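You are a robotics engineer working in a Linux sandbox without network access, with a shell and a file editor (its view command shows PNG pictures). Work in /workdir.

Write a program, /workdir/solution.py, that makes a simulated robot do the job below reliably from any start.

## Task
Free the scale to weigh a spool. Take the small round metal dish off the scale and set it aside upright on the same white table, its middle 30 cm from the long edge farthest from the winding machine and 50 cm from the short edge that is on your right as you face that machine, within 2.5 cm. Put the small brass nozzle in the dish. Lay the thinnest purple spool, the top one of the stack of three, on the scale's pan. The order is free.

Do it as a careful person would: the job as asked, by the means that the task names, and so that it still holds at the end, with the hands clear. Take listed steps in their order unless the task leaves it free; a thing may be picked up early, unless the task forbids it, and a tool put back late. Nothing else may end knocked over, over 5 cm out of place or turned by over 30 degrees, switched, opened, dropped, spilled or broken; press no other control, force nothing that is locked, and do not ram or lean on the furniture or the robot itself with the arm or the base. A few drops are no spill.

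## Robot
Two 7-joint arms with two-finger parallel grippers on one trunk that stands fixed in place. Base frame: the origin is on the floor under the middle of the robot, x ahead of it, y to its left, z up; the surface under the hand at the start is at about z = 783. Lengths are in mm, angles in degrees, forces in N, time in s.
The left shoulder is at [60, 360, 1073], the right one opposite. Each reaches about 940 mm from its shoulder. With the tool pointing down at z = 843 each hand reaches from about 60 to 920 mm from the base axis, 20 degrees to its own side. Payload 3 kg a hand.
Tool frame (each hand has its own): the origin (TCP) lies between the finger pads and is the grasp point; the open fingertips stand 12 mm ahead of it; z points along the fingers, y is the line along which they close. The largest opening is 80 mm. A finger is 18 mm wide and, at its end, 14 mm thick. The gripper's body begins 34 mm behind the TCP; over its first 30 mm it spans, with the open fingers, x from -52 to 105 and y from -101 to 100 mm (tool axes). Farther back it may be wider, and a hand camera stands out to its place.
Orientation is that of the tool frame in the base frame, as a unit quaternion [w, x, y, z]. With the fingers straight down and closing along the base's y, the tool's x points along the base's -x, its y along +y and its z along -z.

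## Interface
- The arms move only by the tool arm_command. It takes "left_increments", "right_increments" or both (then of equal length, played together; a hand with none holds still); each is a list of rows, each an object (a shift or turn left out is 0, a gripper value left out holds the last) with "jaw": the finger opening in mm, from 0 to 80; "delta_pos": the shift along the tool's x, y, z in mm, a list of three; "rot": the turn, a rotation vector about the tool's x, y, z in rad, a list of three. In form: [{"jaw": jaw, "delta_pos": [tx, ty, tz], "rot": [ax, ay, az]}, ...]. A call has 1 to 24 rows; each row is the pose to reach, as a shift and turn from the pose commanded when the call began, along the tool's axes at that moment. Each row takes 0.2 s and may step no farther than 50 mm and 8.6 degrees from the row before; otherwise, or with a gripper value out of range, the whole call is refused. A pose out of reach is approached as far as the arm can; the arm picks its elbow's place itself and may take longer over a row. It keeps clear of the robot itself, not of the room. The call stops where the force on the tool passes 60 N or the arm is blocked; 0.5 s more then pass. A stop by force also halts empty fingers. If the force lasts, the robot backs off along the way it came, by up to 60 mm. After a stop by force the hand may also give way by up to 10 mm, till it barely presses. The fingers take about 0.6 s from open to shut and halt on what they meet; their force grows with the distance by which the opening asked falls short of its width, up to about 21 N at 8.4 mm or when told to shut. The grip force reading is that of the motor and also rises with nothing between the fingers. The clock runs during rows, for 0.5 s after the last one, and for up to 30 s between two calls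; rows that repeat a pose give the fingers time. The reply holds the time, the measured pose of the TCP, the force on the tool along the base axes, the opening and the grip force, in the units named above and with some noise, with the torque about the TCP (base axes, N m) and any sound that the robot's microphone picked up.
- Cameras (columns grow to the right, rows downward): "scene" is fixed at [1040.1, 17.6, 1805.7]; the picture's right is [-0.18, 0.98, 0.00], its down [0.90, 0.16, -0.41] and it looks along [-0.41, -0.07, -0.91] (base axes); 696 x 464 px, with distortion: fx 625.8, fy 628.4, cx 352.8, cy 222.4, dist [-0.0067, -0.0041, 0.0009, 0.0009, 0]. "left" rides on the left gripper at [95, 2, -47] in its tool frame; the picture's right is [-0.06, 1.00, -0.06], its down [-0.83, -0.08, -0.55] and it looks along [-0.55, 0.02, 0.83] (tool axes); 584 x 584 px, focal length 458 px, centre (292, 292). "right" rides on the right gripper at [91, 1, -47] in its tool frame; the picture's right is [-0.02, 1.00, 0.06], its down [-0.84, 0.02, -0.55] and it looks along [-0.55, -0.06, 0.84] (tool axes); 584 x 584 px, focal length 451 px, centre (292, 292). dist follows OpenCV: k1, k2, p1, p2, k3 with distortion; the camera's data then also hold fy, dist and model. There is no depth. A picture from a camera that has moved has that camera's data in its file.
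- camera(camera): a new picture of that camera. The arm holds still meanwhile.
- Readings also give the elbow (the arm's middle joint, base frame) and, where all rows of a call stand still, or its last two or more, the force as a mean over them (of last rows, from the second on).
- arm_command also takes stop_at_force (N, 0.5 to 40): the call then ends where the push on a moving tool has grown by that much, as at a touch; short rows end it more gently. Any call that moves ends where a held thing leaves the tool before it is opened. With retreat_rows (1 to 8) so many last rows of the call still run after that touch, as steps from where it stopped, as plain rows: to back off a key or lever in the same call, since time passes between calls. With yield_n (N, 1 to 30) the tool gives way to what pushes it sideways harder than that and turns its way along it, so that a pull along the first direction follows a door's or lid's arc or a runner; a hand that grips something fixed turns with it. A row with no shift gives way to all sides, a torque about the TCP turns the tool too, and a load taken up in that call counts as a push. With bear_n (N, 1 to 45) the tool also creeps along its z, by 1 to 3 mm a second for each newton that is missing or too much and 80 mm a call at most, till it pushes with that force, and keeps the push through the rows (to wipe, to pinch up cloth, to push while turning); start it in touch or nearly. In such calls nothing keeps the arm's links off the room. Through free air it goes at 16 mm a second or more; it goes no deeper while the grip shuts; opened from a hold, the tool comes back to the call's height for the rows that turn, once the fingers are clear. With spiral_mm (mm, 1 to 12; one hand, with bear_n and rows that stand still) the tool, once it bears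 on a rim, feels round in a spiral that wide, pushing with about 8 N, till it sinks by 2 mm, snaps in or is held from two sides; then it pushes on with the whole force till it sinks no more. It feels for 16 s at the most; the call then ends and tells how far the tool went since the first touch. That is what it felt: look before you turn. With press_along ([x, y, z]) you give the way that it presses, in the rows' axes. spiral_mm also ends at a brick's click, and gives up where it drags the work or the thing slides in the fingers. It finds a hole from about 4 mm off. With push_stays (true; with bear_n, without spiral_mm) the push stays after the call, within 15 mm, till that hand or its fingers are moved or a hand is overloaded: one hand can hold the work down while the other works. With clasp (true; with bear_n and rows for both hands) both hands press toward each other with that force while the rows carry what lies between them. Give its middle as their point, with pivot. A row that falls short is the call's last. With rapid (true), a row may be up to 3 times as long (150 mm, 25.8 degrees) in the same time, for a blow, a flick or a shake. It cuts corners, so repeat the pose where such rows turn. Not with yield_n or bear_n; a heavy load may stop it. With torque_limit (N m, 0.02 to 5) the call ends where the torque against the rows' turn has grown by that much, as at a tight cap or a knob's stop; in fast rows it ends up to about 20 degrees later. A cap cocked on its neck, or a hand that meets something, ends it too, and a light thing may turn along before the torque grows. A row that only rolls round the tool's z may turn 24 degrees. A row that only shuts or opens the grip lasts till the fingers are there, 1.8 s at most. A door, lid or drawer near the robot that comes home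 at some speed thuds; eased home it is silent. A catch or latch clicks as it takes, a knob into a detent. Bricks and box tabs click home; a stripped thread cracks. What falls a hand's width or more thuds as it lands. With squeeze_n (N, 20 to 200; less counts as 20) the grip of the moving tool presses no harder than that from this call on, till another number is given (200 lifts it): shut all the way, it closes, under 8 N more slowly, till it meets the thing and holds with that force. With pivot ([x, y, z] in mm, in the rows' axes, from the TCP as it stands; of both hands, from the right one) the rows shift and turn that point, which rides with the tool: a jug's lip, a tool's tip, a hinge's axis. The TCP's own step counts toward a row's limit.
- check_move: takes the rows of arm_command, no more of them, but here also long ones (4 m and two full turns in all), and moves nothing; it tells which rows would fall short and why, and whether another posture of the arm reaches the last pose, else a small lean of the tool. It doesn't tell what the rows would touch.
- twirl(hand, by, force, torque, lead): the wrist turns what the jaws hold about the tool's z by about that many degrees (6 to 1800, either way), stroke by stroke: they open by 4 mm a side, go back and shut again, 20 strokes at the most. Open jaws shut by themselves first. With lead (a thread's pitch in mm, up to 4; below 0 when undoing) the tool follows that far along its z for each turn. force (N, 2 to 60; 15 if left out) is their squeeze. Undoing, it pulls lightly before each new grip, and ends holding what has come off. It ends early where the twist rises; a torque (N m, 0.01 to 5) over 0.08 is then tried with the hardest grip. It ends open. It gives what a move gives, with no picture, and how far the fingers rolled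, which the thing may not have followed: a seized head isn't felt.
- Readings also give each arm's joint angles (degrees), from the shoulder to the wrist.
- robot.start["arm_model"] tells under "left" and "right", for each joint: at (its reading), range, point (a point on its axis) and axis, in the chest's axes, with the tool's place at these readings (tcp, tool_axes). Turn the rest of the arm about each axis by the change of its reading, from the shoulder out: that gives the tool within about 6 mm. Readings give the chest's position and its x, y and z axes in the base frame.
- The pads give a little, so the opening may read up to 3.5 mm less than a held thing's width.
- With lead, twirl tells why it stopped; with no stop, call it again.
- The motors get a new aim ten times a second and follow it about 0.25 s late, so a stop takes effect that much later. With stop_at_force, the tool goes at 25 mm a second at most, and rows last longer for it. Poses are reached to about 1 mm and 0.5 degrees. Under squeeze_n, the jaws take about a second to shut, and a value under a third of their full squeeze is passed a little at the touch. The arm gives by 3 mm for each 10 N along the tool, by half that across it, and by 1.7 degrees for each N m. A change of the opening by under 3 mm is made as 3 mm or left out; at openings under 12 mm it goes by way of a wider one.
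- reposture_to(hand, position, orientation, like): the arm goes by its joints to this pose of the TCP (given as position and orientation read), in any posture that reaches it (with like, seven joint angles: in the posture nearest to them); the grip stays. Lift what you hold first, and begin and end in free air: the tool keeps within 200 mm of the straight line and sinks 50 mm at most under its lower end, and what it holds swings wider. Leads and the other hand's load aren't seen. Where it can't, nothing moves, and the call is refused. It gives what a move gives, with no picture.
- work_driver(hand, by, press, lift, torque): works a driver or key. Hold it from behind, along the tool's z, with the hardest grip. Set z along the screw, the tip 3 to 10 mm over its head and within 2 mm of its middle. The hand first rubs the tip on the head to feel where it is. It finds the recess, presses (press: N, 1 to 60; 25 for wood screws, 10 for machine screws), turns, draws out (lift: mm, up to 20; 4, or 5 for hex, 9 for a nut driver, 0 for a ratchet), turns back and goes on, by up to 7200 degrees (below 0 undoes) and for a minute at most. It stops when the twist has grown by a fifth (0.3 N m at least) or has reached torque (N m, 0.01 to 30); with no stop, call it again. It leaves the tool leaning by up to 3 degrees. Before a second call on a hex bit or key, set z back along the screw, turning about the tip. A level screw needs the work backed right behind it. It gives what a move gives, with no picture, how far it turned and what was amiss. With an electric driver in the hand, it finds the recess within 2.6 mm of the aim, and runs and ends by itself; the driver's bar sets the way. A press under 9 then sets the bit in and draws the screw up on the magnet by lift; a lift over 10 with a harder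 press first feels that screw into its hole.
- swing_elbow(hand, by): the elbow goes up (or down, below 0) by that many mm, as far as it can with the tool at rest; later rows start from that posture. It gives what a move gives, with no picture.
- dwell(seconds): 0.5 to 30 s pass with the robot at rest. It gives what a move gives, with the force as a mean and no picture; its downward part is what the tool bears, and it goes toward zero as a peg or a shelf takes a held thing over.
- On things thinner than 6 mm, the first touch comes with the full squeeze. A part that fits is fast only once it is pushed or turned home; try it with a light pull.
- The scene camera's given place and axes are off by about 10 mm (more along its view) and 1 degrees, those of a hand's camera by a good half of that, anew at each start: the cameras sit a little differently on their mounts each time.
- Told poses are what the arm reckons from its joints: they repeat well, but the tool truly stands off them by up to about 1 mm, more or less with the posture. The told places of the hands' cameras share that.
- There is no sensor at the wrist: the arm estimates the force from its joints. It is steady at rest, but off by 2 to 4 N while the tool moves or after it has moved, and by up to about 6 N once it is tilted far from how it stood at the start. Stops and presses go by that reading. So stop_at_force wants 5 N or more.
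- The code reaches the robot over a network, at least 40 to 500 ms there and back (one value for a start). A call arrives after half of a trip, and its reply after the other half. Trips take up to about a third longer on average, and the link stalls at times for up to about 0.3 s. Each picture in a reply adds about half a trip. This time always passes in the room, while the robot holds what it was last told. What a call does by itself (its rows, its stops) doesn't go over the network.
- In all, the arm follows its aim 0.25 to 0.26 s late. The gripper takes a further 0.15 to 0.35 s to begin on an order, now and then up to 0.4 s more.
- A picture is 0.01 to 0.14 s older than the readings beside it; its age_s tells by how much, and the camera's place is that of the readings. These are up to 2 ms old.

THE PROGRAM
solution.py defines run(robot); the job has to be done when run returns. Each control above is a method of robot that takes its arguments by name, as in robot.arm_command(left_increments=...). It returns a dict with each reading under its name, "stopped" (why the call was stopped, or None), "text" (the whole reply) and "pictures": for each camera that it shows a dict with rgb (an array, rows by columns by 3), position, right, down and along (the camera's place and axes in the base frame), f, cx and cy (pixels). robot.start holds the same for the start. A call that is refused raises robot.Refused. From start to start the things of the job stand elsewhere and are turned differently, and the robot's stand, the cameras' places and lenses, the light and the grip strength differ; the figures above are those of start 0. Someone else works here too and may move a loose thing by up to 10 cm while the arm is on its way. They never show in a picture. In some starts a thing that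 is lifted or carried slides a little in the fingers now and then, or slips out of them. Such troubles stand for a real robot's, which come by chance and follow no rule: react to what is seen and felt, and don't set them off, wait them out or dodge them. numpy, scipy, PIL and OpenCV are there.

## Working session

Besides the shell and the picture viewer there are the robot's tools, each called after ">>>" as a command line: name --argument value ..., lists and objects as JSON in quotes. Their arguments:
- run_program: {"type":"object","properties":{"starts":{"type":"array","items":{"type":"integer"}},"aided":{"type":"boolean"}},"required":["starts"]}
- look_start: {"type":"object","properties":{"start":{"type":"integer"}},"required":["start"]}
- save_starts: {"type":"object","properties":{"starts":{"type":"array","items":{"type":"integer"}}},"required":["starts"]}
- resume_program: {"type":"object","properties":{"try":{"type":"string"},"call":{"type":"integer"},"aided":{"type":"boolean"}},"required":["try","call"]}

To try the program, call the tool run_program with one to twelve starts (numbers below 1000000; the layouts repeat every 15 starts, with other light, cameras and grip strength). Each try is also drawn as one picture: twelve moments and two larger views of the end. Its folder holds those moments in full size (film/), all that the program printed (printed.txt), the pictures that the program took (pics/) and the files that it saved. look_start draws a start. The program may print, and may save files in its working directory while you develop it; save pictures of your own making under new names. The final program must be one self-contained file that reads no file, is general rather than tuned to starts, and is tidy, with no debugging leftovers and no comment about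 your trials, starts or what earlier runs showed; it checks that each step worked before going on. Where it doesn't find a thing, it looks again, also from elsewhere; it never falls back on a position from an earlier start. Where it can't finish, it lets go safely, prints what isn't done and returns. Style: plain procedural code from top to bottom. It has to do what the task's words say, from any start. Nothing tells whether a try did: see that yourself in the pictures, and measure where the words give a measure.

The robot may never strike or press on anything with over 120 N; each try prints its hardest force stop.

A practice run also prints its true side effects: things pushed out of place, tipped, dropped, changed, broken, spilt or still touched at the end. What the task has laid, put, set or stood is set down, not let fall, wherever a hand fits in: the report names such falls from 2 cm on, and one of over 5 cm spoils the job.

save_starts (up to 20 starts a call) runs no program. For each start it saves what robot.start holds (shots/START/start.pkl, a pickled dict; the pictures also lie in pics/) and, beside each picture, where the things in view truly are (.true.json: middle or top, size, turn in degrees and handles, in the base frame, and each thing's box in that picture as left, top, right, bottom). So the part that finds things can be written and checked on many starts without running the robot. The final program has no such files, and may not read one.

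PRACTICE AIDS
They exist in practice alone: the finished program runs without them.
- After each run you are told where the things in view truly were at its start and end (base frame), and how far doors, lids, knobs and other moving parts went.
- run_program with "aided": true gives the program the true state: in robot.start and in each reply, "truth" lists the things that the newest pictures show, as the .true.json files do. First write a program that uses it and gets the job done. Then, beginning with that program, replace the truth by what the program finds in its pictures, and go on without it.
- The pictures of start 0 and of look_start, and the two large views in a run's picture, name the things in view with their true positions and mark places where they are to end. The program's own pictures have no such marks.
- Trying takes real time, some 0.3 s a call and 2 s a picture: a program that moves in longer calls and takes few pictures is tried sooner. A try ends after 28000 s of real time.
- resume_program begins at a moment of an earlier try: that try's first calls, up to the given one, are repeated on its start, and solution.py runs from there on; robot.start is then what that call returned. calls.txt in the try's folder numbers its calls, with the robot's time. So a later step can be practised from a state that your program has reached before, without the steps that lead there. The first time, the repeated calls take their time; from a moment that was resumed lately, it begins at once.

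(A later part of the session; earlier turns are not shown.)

```bash
cd /workdir && sed -n 450,960p solution.py
```

```text
# ---------------------------------------------------------------- fitting shapes to pictures

def circle(radius, height, count):
    """Part of a wire model: rows of a point and the edge's direction there."""
    angles = np.arange(count) * 360 / count + radius
    return np.hstack([radius * direction(angles) + height * UP, direction(angles + 90)])


def outline(corners, spacing):
    """A closed polygon as part of a wire model."""
    corners, rows = np.array(corners, float), []
    for a, b in zip(corners, np.roll(corners, -1, 0)):
        count = int(np.linalg.norm(b - a) / spacing) + 1
        rows += [[*(a + (b - a) * (k + 0.5) / count), *unit(b - a)] for k in range(count)]
    return np.array(rows)


# Each wire model has its origin in the middle of the thing's top.
WIRES = {
    "dish": np.vstack([circle(DISH_RIM, 0, 48), circle(DISH_FLOOR, 1 - DISH_HEIGHT, 36)]),
    "spool": np.vstack([circle(SPOOL_RIM - 0.5, -1, 36), circle(45.5, 0, 30),
                        circle(SPOOL_HOLE + 1, 0, 24)]),
    "big spool": np.vstack([circle(BIG_SPOOL_RIM - 1, -1, 36), circle(45.5, 0, 24),
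                            circle(SPOOL_HOLE + 1, 0, 18)]),
    "scale": np.vstack([
        outline([(x * PAN_HALF[0], y * PAN_HALF[1], -1)
                 for x, y in ((1, 1), (-1, 1), (-1, -1), (1, -1))], 14),
        outline([(110, -124, -21), (-110, -124, -21), (-110, -182, -57), (110, -182, -57)], 14)]),
}
EDGE_BINS = 12


def edge_gaps(view):
    """For each direction, every pixel's distance from an edge running that way, in 1/4 pixels."""
    if "gaps" not in view:
        grey = cv2.GaussianBlur(np.log(view["rgb"] @ np.float32([0.2, 0.6, 0.2]) + 25), (0, 0), 1.0)
        dx, dy = (1000 * cv2.Sobel(grey, cv2.CV_32F, k, 1 - k) for k in (1, 0))
        strong = max(5 * np.percentile(np.hypot(dx, dy), 40), 110)
        edges = cv2.Canny(dx.astype(np.int16), dy.astype(np.int16), 0.6 * strong, strong,
                          L2gradient=True) > 0
        way = np.arctan2(dx, -dy) * EDGE_BINS / np.pi
        layers = []
        for k in range(EDGE_BINS):
            these = edges & ((way - k + 1.1) % EDGE_BINS < 2.2)
            gap = cv2.distanceTransform(np.uint8(~these), cv2.DIST_L2, 3)
            layers.append(np.minimum(4 * gap, 255).astype(np.uint8))
        view["gaps"] = np.array(layers)
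    return view["gaps"]


def wire_fit(views, wire, centres, frames, slack):
    """For each pose, the share of the wire in view that runs within `slack` mm of an edge."""
    wire, shares = wire.astype(np.float32), []
    for first in range(0, len(centres), 4000):
        centre = centres[first:first + 4000].astype(np.float32)
        frame = frames[first:first + 4000].astype(np.float32).transpose(0, 2, 1)
        points = centre[:, None] + wire[:, :3] @ frame
        ahead = points + wire[:, 3:] @ frame
        hits, seen = 0.0, 0.0
        for view in views:
            (u, v), (u2, v2) = project(view, points), project(view, ahead)
            way = np.rint(np.arctan2(v2 - v, u2 - u) * (EDGE_BINS / np.pi)).astype(int) % EDGE_BINS
            row = np.clip(v + 0.5, 0, view["clear"].shape[0] - 1).astype(int)
            column = np.clip(u + 0.5, 0, view["clear"].shape[1] - 1).astype(int)
            pixels = slack * view["f"] / np.linalg.norm(centre - view["place"], axis=1)[:, None]
            off = edge_gaps(view)[way, row, column] / np.float32(4 * np.maximum(pixels, 2))
            clear = view["clear"][row, column]
            hits = hits + (clear * np.maximum(1 - off ** 2, 0)).sum(1)
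            seen = seen + clear.sum(1)
        shares.append(hits / (seen + 0.15 * len(wire)))
    return np.concatenate(shares)


def refine(s, score, centres, frames, spread, rounds, tries):
    """Improve each pose by ever smaller random changes, dropping the worst, and return the best.

    `spread` is the first size of the changes: level shift, height, tilt, turn and scale.
    """
    aside, height, tilt, yaw, size = spread
    for scale in np.geomspace(1, 0.06, rounds):
        noise = s["random"].normal(size=(len(centres), tries, 7)) * scale
        noise[:, 0] = 0
        noise = noise.reshape(-1, 7) * [aside, aside, height, tilt, tilt, yaw, size]
        centres = np.repeat(centres, tries, 0) + noise[:, :3]
        change = Rotation.from_rotvec(noise[:, 3:6], degrees=True).as_matrix()
        frames = change @ np.repeat(frames, tries, 0) * (1 + noise[:, 6, None, None])
        sizes = np.linalg.norm(frames[:, 0], axis=1)
        fits = score(centres, frames, scale) - 8 * (sizes - 1) ** 2
        best = fits.reshape(-1, tries).argmax(1) + np.arange(0, len(fits), tries)
        best = best[np.argsort(-fits[best])][:max(3, int(0.85 * len(best)))]
        centres, frames, sizes, fits = centres[best], frames[best], sizes[best], fits[best]
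    return {"centre": centres[0], "axes": frames[0] / sizes[0], "size": sizes[0], "fit": fits[0]}


def fit_wire(s, views, name, centres, frames, spread):
    """The pose of a wire model that fits the views best, searched for from all the given poses."""
    taken = [s[other]["centre"] for other in ("spool", "stack", "big spool")
             if other != name and other in s]

    def score(centres, frames, scale):
        wire = WIRES[name][::2] if scale > 1 else WIRES[name]
        fits = wire_fit(views, wire, centres, frames, max(5 * scale ** 0.6, 1.8))
        for centre in taken:
            fits[np.linalg.norm(centres - centre, axis=1) < 22] = 0
        return fits

    frames = np.broadcast_to(frames, (len(centres), 3, 3))
    best = np.argsort(-score(centres, frames, 1.4))[:30 + len(centres) // 2000]
    return refine(s, score, centres[best], frames[best], spread, 24, 40)


def around(centre, reach, pitch, heights):
    """Places in a square about a centre, at each of these heights."""
    centre = np.asarray(centre, float)[:2]
    return np.vstack([level_grid(centre - reach, centre + reach + 1, z, pitch).reshape(-1, 3)
                      for z in heights]).astype(float)


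def balanced(s, view, rgb):
    """Colours as parts of the table's white, as that camera sees it."""
    return rgb / s["white"][view["camera"]]


def brass_pixels(colour):
    red, green, blue = np.moveaxis(colour + 0.02, -1, 0)
    yellow = (green > 0.58 * red) & (green < red) & (green > 1.2 * blue)
    return yellow & (blue < 0.62 * red) & (red > 0.15)


def nozzle_parts():
    """Corners of the nozzle's brass hexagon and of its dark cone, about the hexagon's middle."""
    corner, half = NOZZLE_FLATS / np.sqrt(3), NOZZLE_HEX / 2
    six, ten = direction(np.arange(6) * 60.0), direction(np.arange(10) * 36.0)
    return (np.vstack([corner * six - half * UP, corner * six + (half - 1) * UP]),
            np.vstack([11.3 * ten + half * UP, 3.5 * ten + (NOZZLE_HEIGHT - half) * UP]))


def fit_nozzle(s, views, near):
    """The nozzle's pose near a place, standing or lying, by drawing it over the pictures."""
    parts, crops = nozzle_parts(), []
    for view in views:
        half = int(50 * view["f"] / np.linalg.norm(near - view["place"]))
        corner = np.maximum(np.array(project(view, near)).astype(int) - half, 0)
        box = np.s_[corner[1]:corner[1] + 2 * half, corner[0]:corner[0] + 2 * half]
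        colour = balanced(s, view, cv2.GaussianBlur(view["rgb"], (0, 0), 0.8))[box]
        brass = brass_pixels(colour)
        dark = (colour.max(-1) < 0.4) & ~brass
        gains = [np.where(brass, 1, np.where(dark, 0.2, -1)),
                 np.where(dark, 1, np.where(brass, -0.3, -1))]
        if brass.any():
            crops.append((view, corner, [np.float32(g * view["clear"][box]) for g in gains],
                          780 * (half / 50) ** 2))

    def agreement(centre, frame):
        total = 0.0
        for view, corner, gains, area in crops:
            drawing = np.zeros(gains[0].shape, np.uint8)
            for k in (0, 1) if frame[:, 2] @ (view["place"] - centre) > 0 else (1, 0):
                pixels = np.column_stack(project(view, centre + parts[k] @ frame.T)) - corner
                cv2.fillConvexPoly(drawing, cv2.convexHull(np.int32(16 * pixels)), k + 1, shift=4)
            total += (gains[0][drawing == 1].sum() + gains[1][drawing == 2].sum()) / area
        return total / max(len(views), 1)

    def score(centres, frames, _):
        return np.array([agreement(c, f) for c, f in zip(centres, frames)])

    found = []
    for tilt, height, yaws in ((0, NOZZLE_HEX / 2, range(0, 60, 15)),
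                               (90, NOZZLE_FLATS / 2 + 1, range(0, 360, 45)),
                               (124, NOZZLE_FLATS / 2 + 2, range(0, 360, 45))):
        frames = turn(np.array(yaws)) @ Rotation.from_euler("x", tilt, degrees=True).as_matrix()
        centres = np.tile([*near[:2], level(s) + height], (len(frames), 1))
        found.append(refine(s, score, centres, frames, (4, 0, 0, 15, 0.01), 18, 12))
    return max(found, key=lambda nozzle: nozzle["fit"])


def brass_spots(s, views):
    """Places on the table where the views show something brass-coloured, the likeliest first."""
    grid = table_grid(s, NOZZLE_HEX / 2, 2)
    votes, seen = 0.0, 0.0
    for view in views:
        rgb, valid = flatten(view, grid)
        votes, seen = votes + valid * brass_pixels(balanced(s, view, rgb)), seen + valid
    votes = cv2.GaussianBlur(votes / (seen + 0.5), (0, 0), 6, borderType=cv2.BORDER_CONSTANT)
    spots = []
    while votes.max() > 0.015 and len(spots) < 3:
        spots.append(grid.reshape(-1, 3)[votes.argmax()].astype(float))
        votes[flat_distance(grid, spots[-1]) < 45] = 0
    return spots


# ---------------------------------------------------------------- the table and what is on it

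def mosaic(s, views, grid, measure):
    """A measure of colour, averaged over the views at each grid point; NaN where none sees it."""
    total, seen = 0.0, 0.0
    for view in views:
        rgb, valid = flatten(view, grid)
        total, seen = total + valid * measure(balanced(s, view, rgb)), seen + valid
    return np.where(seen > 0, total / np.maximum(seen, 1), np.nan)


def find_table(s, views, height):
    """The table's near right corner, its axes (toward the machine, and leftward) and its depth."""
    pitch = 1.5
    grid = level_grid(*WORK_AREA, height, pitch)
    white = mosaic(s, views, grid, lambda colour: np.clip((colour.min(-1) - 0.45) / 0.3, 0, 1))
    slope = np.nan_to_num(np.dstack(np.gradient(white)))
    steep = np.linalg.norm(slope, axis=-1) > 0.08
    points, slope = grid[steep][:, :2], slope[steep]
    offsets = np.arange(-1400.0, 1400.0)

    def edge(angle, beyond=-np.inf):
        """Length and offset of the longest straight edge with white toward `angle`."""
        inward = direction(angle)[:2]
        steps = np.histogram(points @ inward, np.append(offsets, 1400) - 0.5,
                             weights=slope @ inward * pitch)[0]
        steps = np.convolve(steps, [0.5, 0.9, 1, 0.9, 0.5], "same") * (-offsets > beyond)
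        return steps.max(), offsets[steps.argmax()]

    yaw = max(np.arange(-30, 30, 0.1), key=lambda a: edge(a)[0] + edge(a + 90)[0])
    (near_length, near), (right_length, right) = edge(yaw), edge(yaw + 90)
    far_length, far = edge(yaw + 180, near + FROM_LONG_EDGE)
    if near_length < 300 or right_length < 200 or far_length < 150:
        return None
    axes = turn(yaw)
    return {"corner": axes @ [near, right, height], "axes": axes, "yaw": yaw, "depth": -far - near}


def level(s):
    """The height of the table's top."""
    return s["table"]["corner"][2]


def table_grid(s, above, pitch):
    """Points all over the table's top, at this height above it."""
    table = s["table"]
    length = WORK_AREA[1][1] - table["corner"][1]
    grid = level_grid((8, 8), (table["depth"] - 8, min(length, 1200)), above, pitch)
    return np.float32(grid @ table["axes"].T + table["corner"])


def find_round(s, views, name, heights):
    """The best match for a dish or spool lying flat, its top at one of these heights."""
    centres = np.vstack([table_grid(s, height, 6).reshape(-1, 3) for height in heights])
    return fit_wire(s, views, name, centres, np.eye(3), (3, 4, 0, 0, 0.01))


def find_scale(s, views):
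    """The middle of the scale's pan, searched for all round its dark front panel."""
    grid = table_grid(s, PAN_HEIGHT - 40, 4)
    dark = np.nan_to_num(mosaic(s, views, grid, lambda colour: colour.max(-1) < 0.4))
    dark = cv2.GaussianBlur(dark, (0, 0), 10, borderType=cv2.BORDER_CONSTANT)
    panel = grid.reshape(-1, 3)[dark.argmax()] + 40 * UP
    offsets = level_grid((-70, 115), (71, 191), 0, 7).reshape(-1, 3)
    frames = turn(np.arange(0, 360, 3.0))
    centres = panel + offsets @ frames.transpose(0, 2, 1)
    return fit_wire(s, views, "scale", centres.reshape(-1, 3), np.repeat(frames, len(offsets), 0),
                    (3, 3, 0, 1.2, 0.01))


# ---------------------------------------------------------------- what stands where

def as_solid(s, name):
    """The upright cylinder that holds one of the three things, however it lies."""
    centre, normal = s[name]["centre"], s[name]["axes"][:, 2]
    radius, height = SIZES[name]
    if name == "nozzle":
        return solid(centre + 10 * normal, centre[2] + height - NOZZLE_HEX / 2, radius)
    top = centre[2] + radius * np.hypot(*normal[:2]) + height * max(-normal[2], 0)
    return solid(centre - height / 2 * normal, top, radius)


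def obstacles(s, without=None):
    """All that is known to be in the way, the table first. Before the survey: the room over it."""
    if "scale" not in s:
        return [solid((0, 0), ROUGH_TABLE_HEIGHT + STACK_HEIGHT + 20, 5000)]
    table, pan = s["table"], s["scale"]["centre"]
    front, yaw = -s["scale"]["axes"][:, 1], bearing(s["scale"]["axes"][:, 0])
    machine = table["corner"] + table["axes"][:, 0] * (table["depth"] + MACHINE_GAP + 500)
    solids = [solid((0, 0), level(s), 5000),
              solid(machine, np.inf, 0, (500, 3000), table["yaw"]),
              solid(pan, pan[2], 5, PAN_HALF, yaw),
              solid(pan + 135 * front, pan[2] - 15, 0, (118, 20), yaw),
              solid(pan + 170 * front, pan[2] - 36, 0, (118, 17), yaw)]
    if "stack" in s:
        stack = s["stack"]["centre"]
        solids += [solid(stack, stack[2], SPOOL_RIM + 10),
                   solid(stack, level(s) + BIG_SPOOL_HEIGHT, BIG_SPOOL_RIM + 18)]
    if "big spool" in s:
        big = s["big spool"]["centre"]
        solids.append(solid(big, big[2], BIG_SPOOL_RIM + 2))
    return solids + [as_solid(s, name) for name in SIZES if name in s and name != without]


def dish_spot(s):
    return s["table"]["corner"] + s["table"]["axes"] @ [FROM_LONG_EDGE, FROM_SHORT_EDGE, 0]


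def within_pan(s, place):
    """How far inside the pan's outline a place lies."""
    local = (place - s["scale"]["centre"]) @ s["scale"]["axes"]
    return np.min(PAN_HALF - np.abs(local[..., :2]), -1)


def within_table(s, place):
    """How far inside the table's long edges and its right edge a place lies."""
    ahead, leftward, _ = ((place - s["table"]["corner"]) @ s["table"]["axes"]).T
    return np.min([ahead, s["table"]["depth"] - ahead, leftward], 0)


def in_place(s, name):
    """Whether a thing, as last seen, is where the job wants it."""
    if name not in s or not s[name]["seen"]:
        return False
    centre, tilt = s[name]["centre"], tilt_of(s[name]["axes"][:, 2])
    if name == "dish":
        return (flat_distance(centre, dish_spot(s)) < GOAL_TOLERANCE - 10 and tilt < 5
                and abs(centre[2] - DISH_HEIGHT - level(s)) < 8)
    if name == "spool":
        return (within_pan(s, centre) > SPOOL_RIM and tilt < 5
                and abs(centre[2] - SPOOL_HEIGHT - s["scale"]["centre"][2]) < 10)
    return "dish" in s and flat_distance(centre, s["dish"]["centre"]) < DISH_FLOOR - 6


# ---------------------------------------------------------------- looking

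def use(s, hand):
    """Make this the working hand, and park the other."""
    if s["hand"] != hand:
        park(s, s["hand"])
        s["hand"] = hand


def sweep(s, hand, stations, spread):
    """A hand's pictures from its stations; with `spread`, from that much higher and wider."""
    use(s, hand)
    lens, along = s["mount"][hand]
    views = []
    for x, y, distance, heading, lean in stations:
        axes = tool_axes(SIDE[hand] * heading, lean)
        aim = np.array([x - spread / 2, SIDE[hand] * (y + spread), ROUGH_TABLE_HEIGHT])
        travel(s, hand, aim - axes @ (lens + (distance + spread) * along), axes, 80)
        views.append(take(s, hand))
    return views


def close_looks(s, aim, distance):
    """Two pictures of a place from above, taken side by side by the hand that gets there best."""
    askew, lean, nearer, higher = combinations(
        (0, 20, 40, 70), (20, 26, 32, 38, 44), (0, 30, 60, 100), (0, 25, 50, 80))
    solids, plans = obstacles(s), []
    for hand in SIDE:
        lens, along = s["mount"][hand]
        out = bearing(aim - s["shoulder"][hand])
        axes = tool_axes(out + SIDE[hand] * askew, lean)
        middle = aim - np.outer(nearer, direction(out)) + np.outer(higher, UP)
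        pair = [middle - axes @ (lens + distance * (along + [0, y, 0])) for y in (-0.24, 0.24)]
        cost = np.max([pose_cost(s, hand, places, axes, solids)
                       + shortfall(clearance(carried(FINGERTIPS, places, axes), solids), 50, 22)
                       for places in pair], 0)
        cost += askew / 100 + np.abs(lean - 32) / 33 + (nearer + higher) / 50
        k = cost.argmin()
        plans.append((cost[k] + 0.8 * (hand != s["hand"]), hand, [p[k] for p in pair], axes[k]))
    _, hand, places, axes = min(plans, key=lambda plan: plan[0])
    use(s, hand)
    views = []
    for place in places:
        travel(s, hand, place, axes, 80)
        views.append(take(s, hand))
    return views


def rest_heights(s, name):
    """The heights that a thing's top has when it lies flat on the table, the pan or the stack."""
    supports = [level(s), s["scale"]["centre"][2]]
    if name == "spool":
        supports.append(s["stack"]["centre"][2])
    return np.array(supports) + SIZES[name][1]


def find_anywhere(s, views, name):
    """The best match for a thing over the whole table, or None."""
    if name != "nozzle":
        return find_round(s, views, name, rest_heights(s, name) - level(s))
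    found = [fit_nozzle(s, [view for view in views if shows(view, spot)], spot)
             for spot in brass_spots(s, views)]
    return max(found, key=lambda nozzle: nozzle["fit"], default=None)


def find_near(s, views, name, aim):
    """The best match for a thing near a place: lying flat if that fits, or else at any tilt."""
    if name == "nozzle":
        return find_anywhere(s, views, name)
    tops, random = rest_heights(s, name), s["random"]
    flat = fit_wire(s, views, name, around(aim, 130, 5, tops), np.eye(3), (2.5, 3, 0, 0, 0.01))
    centres = random.normal(flat["centre"], 3, (3000, 3))
    normals = random.normal(UP, 0.1, (3000, 3))
    if flat["fit"] < SURE_FIT:
        anywhere = random.normal(aim, 55, (300000, 3))
        anywhere[:, 2] = random.uniform(level(s), tops.max() + 10, len(anywhere))
        centres = np.vstack([centres, anywhere])
        normals = np.vstack([normals, random.normal(0.9 * UP, 0.6, anywhere.shape)])
    tilted = fit_wire(s, views, name, centres, tipping(unit(normals)), (3, 4, 5, 0, 0.01))
    if tilted["fit"] > flat["fit"] + 0.04 and tilt_of(tilted["axes"][:, 2]) > 6:
        return tilted
    nearest = tops[np.abs(tops - flat["centre"][2]).argmin()]
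    if abs(nearest - flat["centre"][2]) < 7:
        flat["centre"][2] = (flat["centre"][2] + 2 * nearest) / 3
    return flat


def follow_scale(s, views):
    """Find the scale anew in close pictures that show it, since it too may have been moved."""
    pan = s["scale"]["centre"]
    if all(shows(view, pan) for view in views):
        centres = around(pan, 110, 7, [pan[2]])
        frames = turn(np.arange(-30, 31, 3.0)) @ s["scale"]["axes"]
        scale = fit_wire(s, views, "scale", np.tile(centres, (len(frames), 1)),
                         np.repeat(frames, len(centres), 0), (3, 0, 0, 1.2, 0.005))
        if scale["fit"] > GOOD_FIT["scale"]:
            s["scale"] = scale


def locate(s, name):
    """Look closely where a thing should be, and all over the table if it isn't there."""
    guess = last = s.get(name)
    if last:
        last["seen"] = False
    for attempt in range(7):
        if guess is None or attempt in (3, 5):
            views = [view for hand in SIDE
                     for view in sweep(s, hand, OVERHEAD_STATIONS[hand], 12 * attempt)]
            guess = find_anywhere(s, views, name)
            if guess is None:
                continue
        aim = guess["centre"]
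        wide = attempt in (1, 4, 6) and guess["fit"] < GOOD_FIT[name]
        views = close_looks(s, aim, LOOK_DISTANCE[name] + 90 * wide)
        follow_scale(s, views)
        found = find_near(s, views, name, aim)
        if found and found["fit"] > GOOD_FIT[name] and flat_distance(found["centre"], aim) < 40:
            # A thing that the nearing hand missed, but that has not moved, was only hidden from it.
            stayed = last is not None and flat_distance(found["centre"], last["centre"]) < 6
            s[name] = dict(found, seen=True, views=views, hidden=stayed and "missed" in last)
            return True
        guess = found if found and found["fit"] > 0.75 * GOOD_FIT[name] else dict(guess, fit=0)
    return False


def still_there(s, hand, name):
    """Whether a new picture by this hand's camera shows a thing where it was last seen."""
    thing, view = s[name], take(s, hand)
    if name == "nozzle":
        nozzle = fit_nozzle(s, [view], thing["centre"])
        there = nozzle["fit"] > 0.3 and flat_distance(nozzle["centre"], thing["centre"]) < 6
    else:
        frame = thing["axes"] * thing["size"]
        there = wire_fit([view], WIRES[name], thing["centre"][None], frame[None], 4.5)[0] > 0.45
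    if not there:
        thing["missed"] = True
    return there or thing["hidden"]


def read_survey(s, views, overhead):
    """Calibrate the cameras and find the table, the scale and the stack. Returns whether it did."""
    height = calibrate(s, views)
    if height is None:
        return False
    for hand in SIDE:
        pixels = np.vstack([v["rgb"][::4, ::4] for v in views if v["camera"] == hand])
        s["white"][hand] = np.median(pixels[pixels.min(-1) >= np.median(pixels.min(-1))], 0)
    s["table"] = find_table(s, overhead, height)
    if s["table"] is None:
        return False
    scale, spool = find_scale(s, overhead), find_round(s, overhead, "spool", [STACK_HEIGHT])
    if min(scale["fit"], spool["fit"]) < SURVEY_FIT:
        return False
    s["scale"], s["spool"] = scale, dict(spool, seen=False)
    s["stack"] = {"centre": spool["centre"] - SPOOL_HEIGHT * UP}
    big = find_round(s, overhead, "big spool", [BIG_SPOOL_HEIGHT])
    if big["fit"] > SURVEY_FIT:
        s["big spool"] = big
    for name in ("dish", "nozzle"):
        thing = find_anywhere(s, overhead, name)
        if thing:
            s[name] = dict(thing, seen=False)
    return True


def survey(s):
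    """Look the table over, again from farther off if need be. Returns whether it was made out."""
    views = [make_view(s, camera, picture) for camera, picture in s["reading"]["pictures"].items()]
    overhead = []
    for spread in (0, 60, 120):
        for hand in ("right", "left"):
            views += sweep(s, hand, SLANTED_STATIONS, spread)
            overhead += sweep(s, hand, OVERHEAD_STATIONS[hand], spread)
        if read_survey(s, views + overhead, overhead):
            return True
    return False


# ---------------------------------------------------------------- choosing a grip

def nozzle_grips(s):
    """Ways to take the nozzle by its hexagon: tool places, tool axes, and what each costs."""
    centre, frame = s["nozzle"]["centre"], s["nozzle"]["axes"]
    askew, lean, short = combinations(range(0, 360, 15), range(-25, 56, 5), (4, 11))
```

```bash
cd /workdir && sed -n 960,1240p solution.py
```

```text
    askew, lean, short = combinations(range(0, 360, 15), range(-25, 56, 5), (4, 11))
    if tilt_of(frame[:, 2]) < 45:
        heading, cost = bearing(frame[:, 0]) + askew, 0.2 * (askew % 60 > 0)
    else:
        heading, cost = bearing(frame[:, 2]) + askew, 12 * np.sin(np.radians(askew)) ** 2
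        cost += 30 * (np.abs(np.sin(np.radians(2 * askew))) > 0.6)
    axes = tool_axes(heading, lean)
    places = centre - short[:, None] * axes[:, :, 2]
    places[:, 2] = level(s) + TIP_CLEARANCE - (FINGERTIPS[:, :3] @ axes[:, 2].T).min(0)
    footprints = carried(fingers(OPENING["nozzle"] + 4) * [1.3, 1, 0, 0], places, axes)[..., :3]
    cost += 12 * clutter(s["nozzle"]["views"], footprints)
    return places, axes, cost + np.abs(lean - 5) / 30 + short / 20


def wall_grips(s, name):
    """Ways to take the dish by its wall, or the spool between its hole and its rim."""
    thing = s[name]
    if name == "dish":
        radius, taper = DISH_RIM - 0.5, (DISH_RIM - DISH_FLOOR) / DISH_HEIGHT
        depths, leans = (13, 8, 3), (-15, 0, 8, 16, 22, 28, 34, 40, 45, 50)
    else:
        radius, taper = (SPOOL_RIM + SPOOL_HOLE) / 2, 0.0
        depths, leans = (18, 9), range(-18, 25, 6)
    heading, side, lean, depth = combinations(range(0, 360, 15), (1, -1), leans, depths)
    axes = tool_axes(heading, lean, -side * np.degrees(np.arctan(taper)))
    outward = side * (radius * thing["size"] - taper * depth)
    places = outward[:, None] * direction(heading + 90) - depth[:, None] * UP
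    over_top = clearance(carried(HAND, places, axes), [solid((0, 0), 0, SIZES[name][0])])
    cost = np.abs(lean) / 30 + (depths[0] - depth) / 8 + shortfall(over_top, 8, 2)
    tipped = tipping(thing["axes"][:, 2])
    return thing["centre"] + places @ tipped.T, tipped @ axes, cost


def fingers(opening):
    """The fingers' outlines as points in the tool frame."""
    return np.array([(x, side * (opening / 2 + y), z, 0) for side in (1, -1) for x in (-9, 0, 9)
                     for y, z in ((0, 12), (7, 12), (14, 12), (20, -8), (25, -30))], float)


def clutter(views, points):
    """For each set of points, the share that the views don't show to be bare table."""
    bare, seen = 0, 0
    for view in views:
        column, row = (np.clip(p, 0, min(view["clear"].shape) - 1).astype(int)
                       for p in project(view, points))
        clear = view["clear"][row, column]
        bare, seen = bare + clear * (edge_gaps(view).min(0)[row, column] >= 20), seen + clear
    return 1 - (bare / np.maximum(seen, 1)).mean(-1)


def free_spots(s):
    """Bare places on the table round the nozzle where it could stand for a while."""
    centre = s["nozzle"]["centre"]
    spots = around(centre, 120, 20, [centre[2]])
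    room = clearance(np.insert(spots, 3, 0, axis=1)[:, None], obstacles(s, "nozzle")[1:])
    busy = clutter(s["nozzle"]["views"], spots[:, None] + around((0, 0), 30, 10, [0]))
    return spots[(room > 45) & (busy < 0.1) & (within_table(s, spots) > 50)
                 & (flat_distance(spots, dish_spot(s)) > 2 * DISH_RIM)]


def destinations(s, name, aside):
    """Where a thing's centre may go, each with a cost: its goal, or a nearer spot to regrip at."""
    centre, pan, height = s[name]["centre"], s["scale"]["centre"], SIZES[name][1]
    if name == "spool":
        return [(pan + height * UP - back * unit(pan * [1, 1, 0]), back / 8) for back in (0, 8, 16)]
    if name == "dish":
        goal = dish_spot(s) + height * UP
        spots = np.vstack([around(pan, 45, 45, [pan[2] + height]), around(goal, 30, 30, [goal[2]])])
    else:
        goal = np.array([*s["dish"]["centre"][:2], centre[2] + DISH_BOTTOM])
        spots = free_spots(s)
    reach = np.min([flat_distance([*spots, centre], joint) for joint in s["shoulder"].values()], 0)
    nearest = [k for k in np.argsort(reach[:-1]) if aside or reach[k] < reach[-1] - 25][:4]
    detours = [(spots[k], 30 + reach[k] / 100) for k in nearest]
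    return detours if aside else [(goal, 0)] + detours


def plan_move(s, name, tries, aside):
    """The best hand, grip and set-down pose for a thing, or None. Later tries vary the grip."""
    thing, solids, targets = s[name], obstacles(s, name), destinations(s, name, aside)
    places, axes, cost = nozzle_grips(s) if name == "nozzle" else wall_grips(s, name)
    cost += np.maximum(4 - clearance(carried(fingers(OPENING[name]), places, axes), solids[1:]), 0)
    cost += s["random"].uniform(0, 0.7 * tries, 12)[(bearing(axes[:, :, 0]) // 30).astype(int)]
    upright = np.eye(3) if name == "nozzle" else tipping(thing["axes"][:, 2]).T
    spins = turn(np.arange(0, 360, 15.0)) @ upright
    best = {"cost": INFEASIBLE}
    for hand in SIDE:
        taking = (cost + pose_cost(s, hand, places, axes, solids) + 0.5 * (hand != s["hand"])
                  + 0.3 * pose_cost(s, hand, places + 40 * UP, axes, solids))
        usable = np.argsort(taking)[:min(150, np.sum(taking < INFEASIBLE))]
        grip, spin = np.repeat(usable, len(spins)), np.tile(spins, (len(usable), 1, 1))
        for target, extra in targets:
            if not len(usable) or extra > best["cost"]:
                continue
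            ends = target + (spin @ (places[grip] - thing["centre"])[..., None])[..., 0]
            end_axes = spin @ axes[grip]
            swing = np.abs(tool_angles(hand, end_axes) - tool_angles(hand, axes[grip]))[:, 0]
            total = taking[grip] + extra + swing / 150
            into_dish = name == "nozzle" and extra == 0
            if into_dish:
                # Leaning fingers need more of the dish's width: centre them, and lean little.
                ends += 20 * end_axes[:, :, 2] * [1, 1, 0]
                total += 2 * shortfall(tilt_of(-end_axes[:, :, 2]), 8, 21)
            total += pose_cost(s, hand, ends, end_axes, solids)
            k = total.argmin()
            if total[k] < best["cost"]:
                best = {"cost": total[k], "hand": hand, "grip": (places[grip[k]], axes[grip[k]]),
                        "end": (ends[k], end_axes[k]), "into dish": into_dish}
    return best if "hand" in best else None


# ---------------------------------------------------------------- taking and setting down

def finger_gap(s, hand):
    return s["reading"][hand + "_finger_gap"]


def holds(s, hand):
    """Whether the fingers still have something between them."""
    return finger_gap(s, hand) > EMPTY_GAP and "left the tool" not in str(s["reading"]["stopped"])


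def grip_is_good(s, hand, name):
    return HELD_GAP[name][0] <= finger_gap(s, hand) <= HELD_GAP[name][1]


def withdraw(s, hand, opening):
    """Open the fingers that far and draw them back along their length."""
    set_jaw(s, hand, opening)
    s["holding"] = False
    here, now = tool_pose(s, hand)
    follow(s, hand, [here - 55 * now[:, 2]], [now], 7)


def grasp(s, hand, name, place, axes):
    """Close in on a thing, seeing on the way that it is still there, and grip it."""
    along = axes[:, 2]
    if not travel(s, hand, place - 70 * along, axes, OPENING[name]):
        return False
    if not (ease(s, hand, place - APPROACH * along, axes, 4) and still_there(s, hand, name)
            and ease(s, hand, place, axes, 4)):
        follow(s, hand, [place - 70 * along], [axes], 12)
        return False
    set_jaw(s, hand, 0)
    s["holding"] = grip_is_good(s, hand, name)
    if not s["holding"]:
        withdraw(s, hand, OPENING[name])
    return s["holding"]


def underside(s, name):
    """Points round the lowest part of a thing, from its centre."""
    radius, height = SIZES[name]
    if name == "nozzle":
        return circle(radius + 10, level(s) - s[name]["centre"][2], 8)[:, :3]
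    rings = np.vstack([circle(radius, -height, 16), circle(radius / 2, -height, 16)])
    return rings[:, :3] @ s[name]["axes"].T


def carry(s, hand, name, load, place, axes):
    """Carry the held thing low to above a pose. Returns whether it got there.

    The grip is read after the lift and shortly before the end: a thing that has slid hangs lower.
    """
    solids = obstacles(s, name) + [solid((0, 0), level(s) + LOW_THINGS, 5000)]
    for short, step in ((np.inf, 6), (75, 16), (0, 16)):
        sunk = [0, 0, 0 if grip_is_good(s, hand, name) else SLIDE_DROP, 0]
        places, turns = route(s, hand, place, axes, solids, load + sunk, CARRY_MARGIN[name])
        count = max(np.sum(flat_distance(places, place) >= short), 1)
        stopped = follow(s, hand, places[:count], turns[:count], step)
        if stopped or not holds(s, hand):
            return False
    return True


def lower(s, hand, place):
    """Let the held thing down toward a place till it bears on something."""
    here, axes = tool_pose(s, hand)
    if here[2] < place[2] + 12 or ease(s, hand, place + 8 * UP, axes, 3.5):
        ease(s, hand, place - 5 * UP, axes, 1.5, near=10)


def move_thing(s, name, tries, aside=False):
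    """One try at taking a thing that has just been located to its place, or out of the way."""
    plan = plan_move(s, name, tries, aside)
    if plan is None:
        return
    hand, end, thing = plan["hand"], plan["end"], s[name]
    use(s, hand)
    thing["seen"] = False
    if not grasp(s, hand, name, *plan["grip"]):
        return
    start, start_axes = tool_pose(s, hand)
    in_hand = (thing["centre"] - start) @ start_axes
    load = np.insert(in_hand + underside(s, name) @ start_axes, 3, 0, axis=1)
    arrived = carry(s, hand, name, load, *end)
    if arrived and plan["into dish"] and not still_there(s, hand, "dish"):
        s["dish"]["seen"] = False
        end = start, start_axes
        arrived = carry(s, hand, name, load, *end)
    if arrived:
        lower(s, hand, end[0])
    elif holds(s, hand):
        here, now = tool_pose(s, hand)
        lowest = carried(load, here[None], now[None])[..., 2].min()
        lower(s, hand, here - (lowest - level(s)) * UP)
    here, now = tool_pose(s, hand)
    thing["centre"], thing["axes"] = here + now @ in_hand, now @ start_axes.T @ thing["axes"]
    withdraw(s, hand, finger_gap(s, hand) + PAD_GIVE if name == "nozzle" else OPENING[name])


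# ---------------------------------------------------------------- the job

def ready_for(s, name):
    """The nozzle needs the dish at its spot, and the spool needs it off the pan."""
    if name == "spool":
        return "dish" in s and within_pan(s, s["dish"]["centre"]) < -DISH_RIM
    return name == "dish" or in_place(s, "dish")


def nozzle_in_the_way(s):
    """Whether the nozzle is seen to stand where the dish is to go."""
    near = "nozzle" in s and flat_distance(s["nozzle"]["centre"], dish_spot(s)) < DISH_RIM + 25
    return near and locate(s, "nozzle") and not in_place(s, "nozzle")


def settle(s, name):
    """Look at a thing and move it till it is seen in its place. Returns whether it had to move."""
    tries = 0
    while ready_for(s, name) and locate(s, name) and not in_place(s, name) and tries < MOST_TRIES:
        if name == "dish" and nozzle_in_the_way(s):
            move_thing(s, "nozzle", tries, aside=True)
        else:
            move_thing(s, name, tries)
        tries += 1
    return tries > 0


def clear_hand(s):
    """Set down whatever the working hand still holds, and park it."""
    hand = s["hand"]
    if s["holding"]:
        lower(s, hand, np.array([*tool_pose(s, hand)[0][:2], level(s) + 15]))
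        withdraw(s, hand, finger_gap(s, hand) + 2 * PAD_GIVE)
    park(s, hand)


def run(robot):
    start = robot.start
    s = {"robot": robot, "reading": start, "hand": "right", "holding": False, "white": {},
         "camera error": {camera: np.zeros(6) for camera in ("left", "right", "scene")},
         "random": np.random.default_rng(0), "shoulder": {}, "mount": {}}
    for hand in SIDE:
        here, now = tool_pose(s, hand)
        picture = start["pictures"][hand]
        s["mount"][hand] = (picture["position"] - here) @ now, picture["along"] @ now
        s["shoulder"][hand] = (np.array(start["arm_model"][hand]["point"][0]) @ start["chest axes"]
                               + start["chest position"])
    try:
        if survey(s):
            # The job ends with a round that looks at all three things and has nothing to move.
            for _ in range(MOST_ROUNDS):
                moved = [settle(s, name) for name in STEPS]
                if not any(moved):
                    break
        else:
            print("The table, the scale or the stack of spools was not found.")
    except robot.Refused as refusal:
        print("A move was refused:", refusal)
    try:
        clear_hand(s)
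    except robot.Refused as refusal:
        print("The hand could not be taken clear:", refusal)
    for name, step in STEPS.items():
        print("Done:" if in_place(s, name) else "Not done:", step)
```

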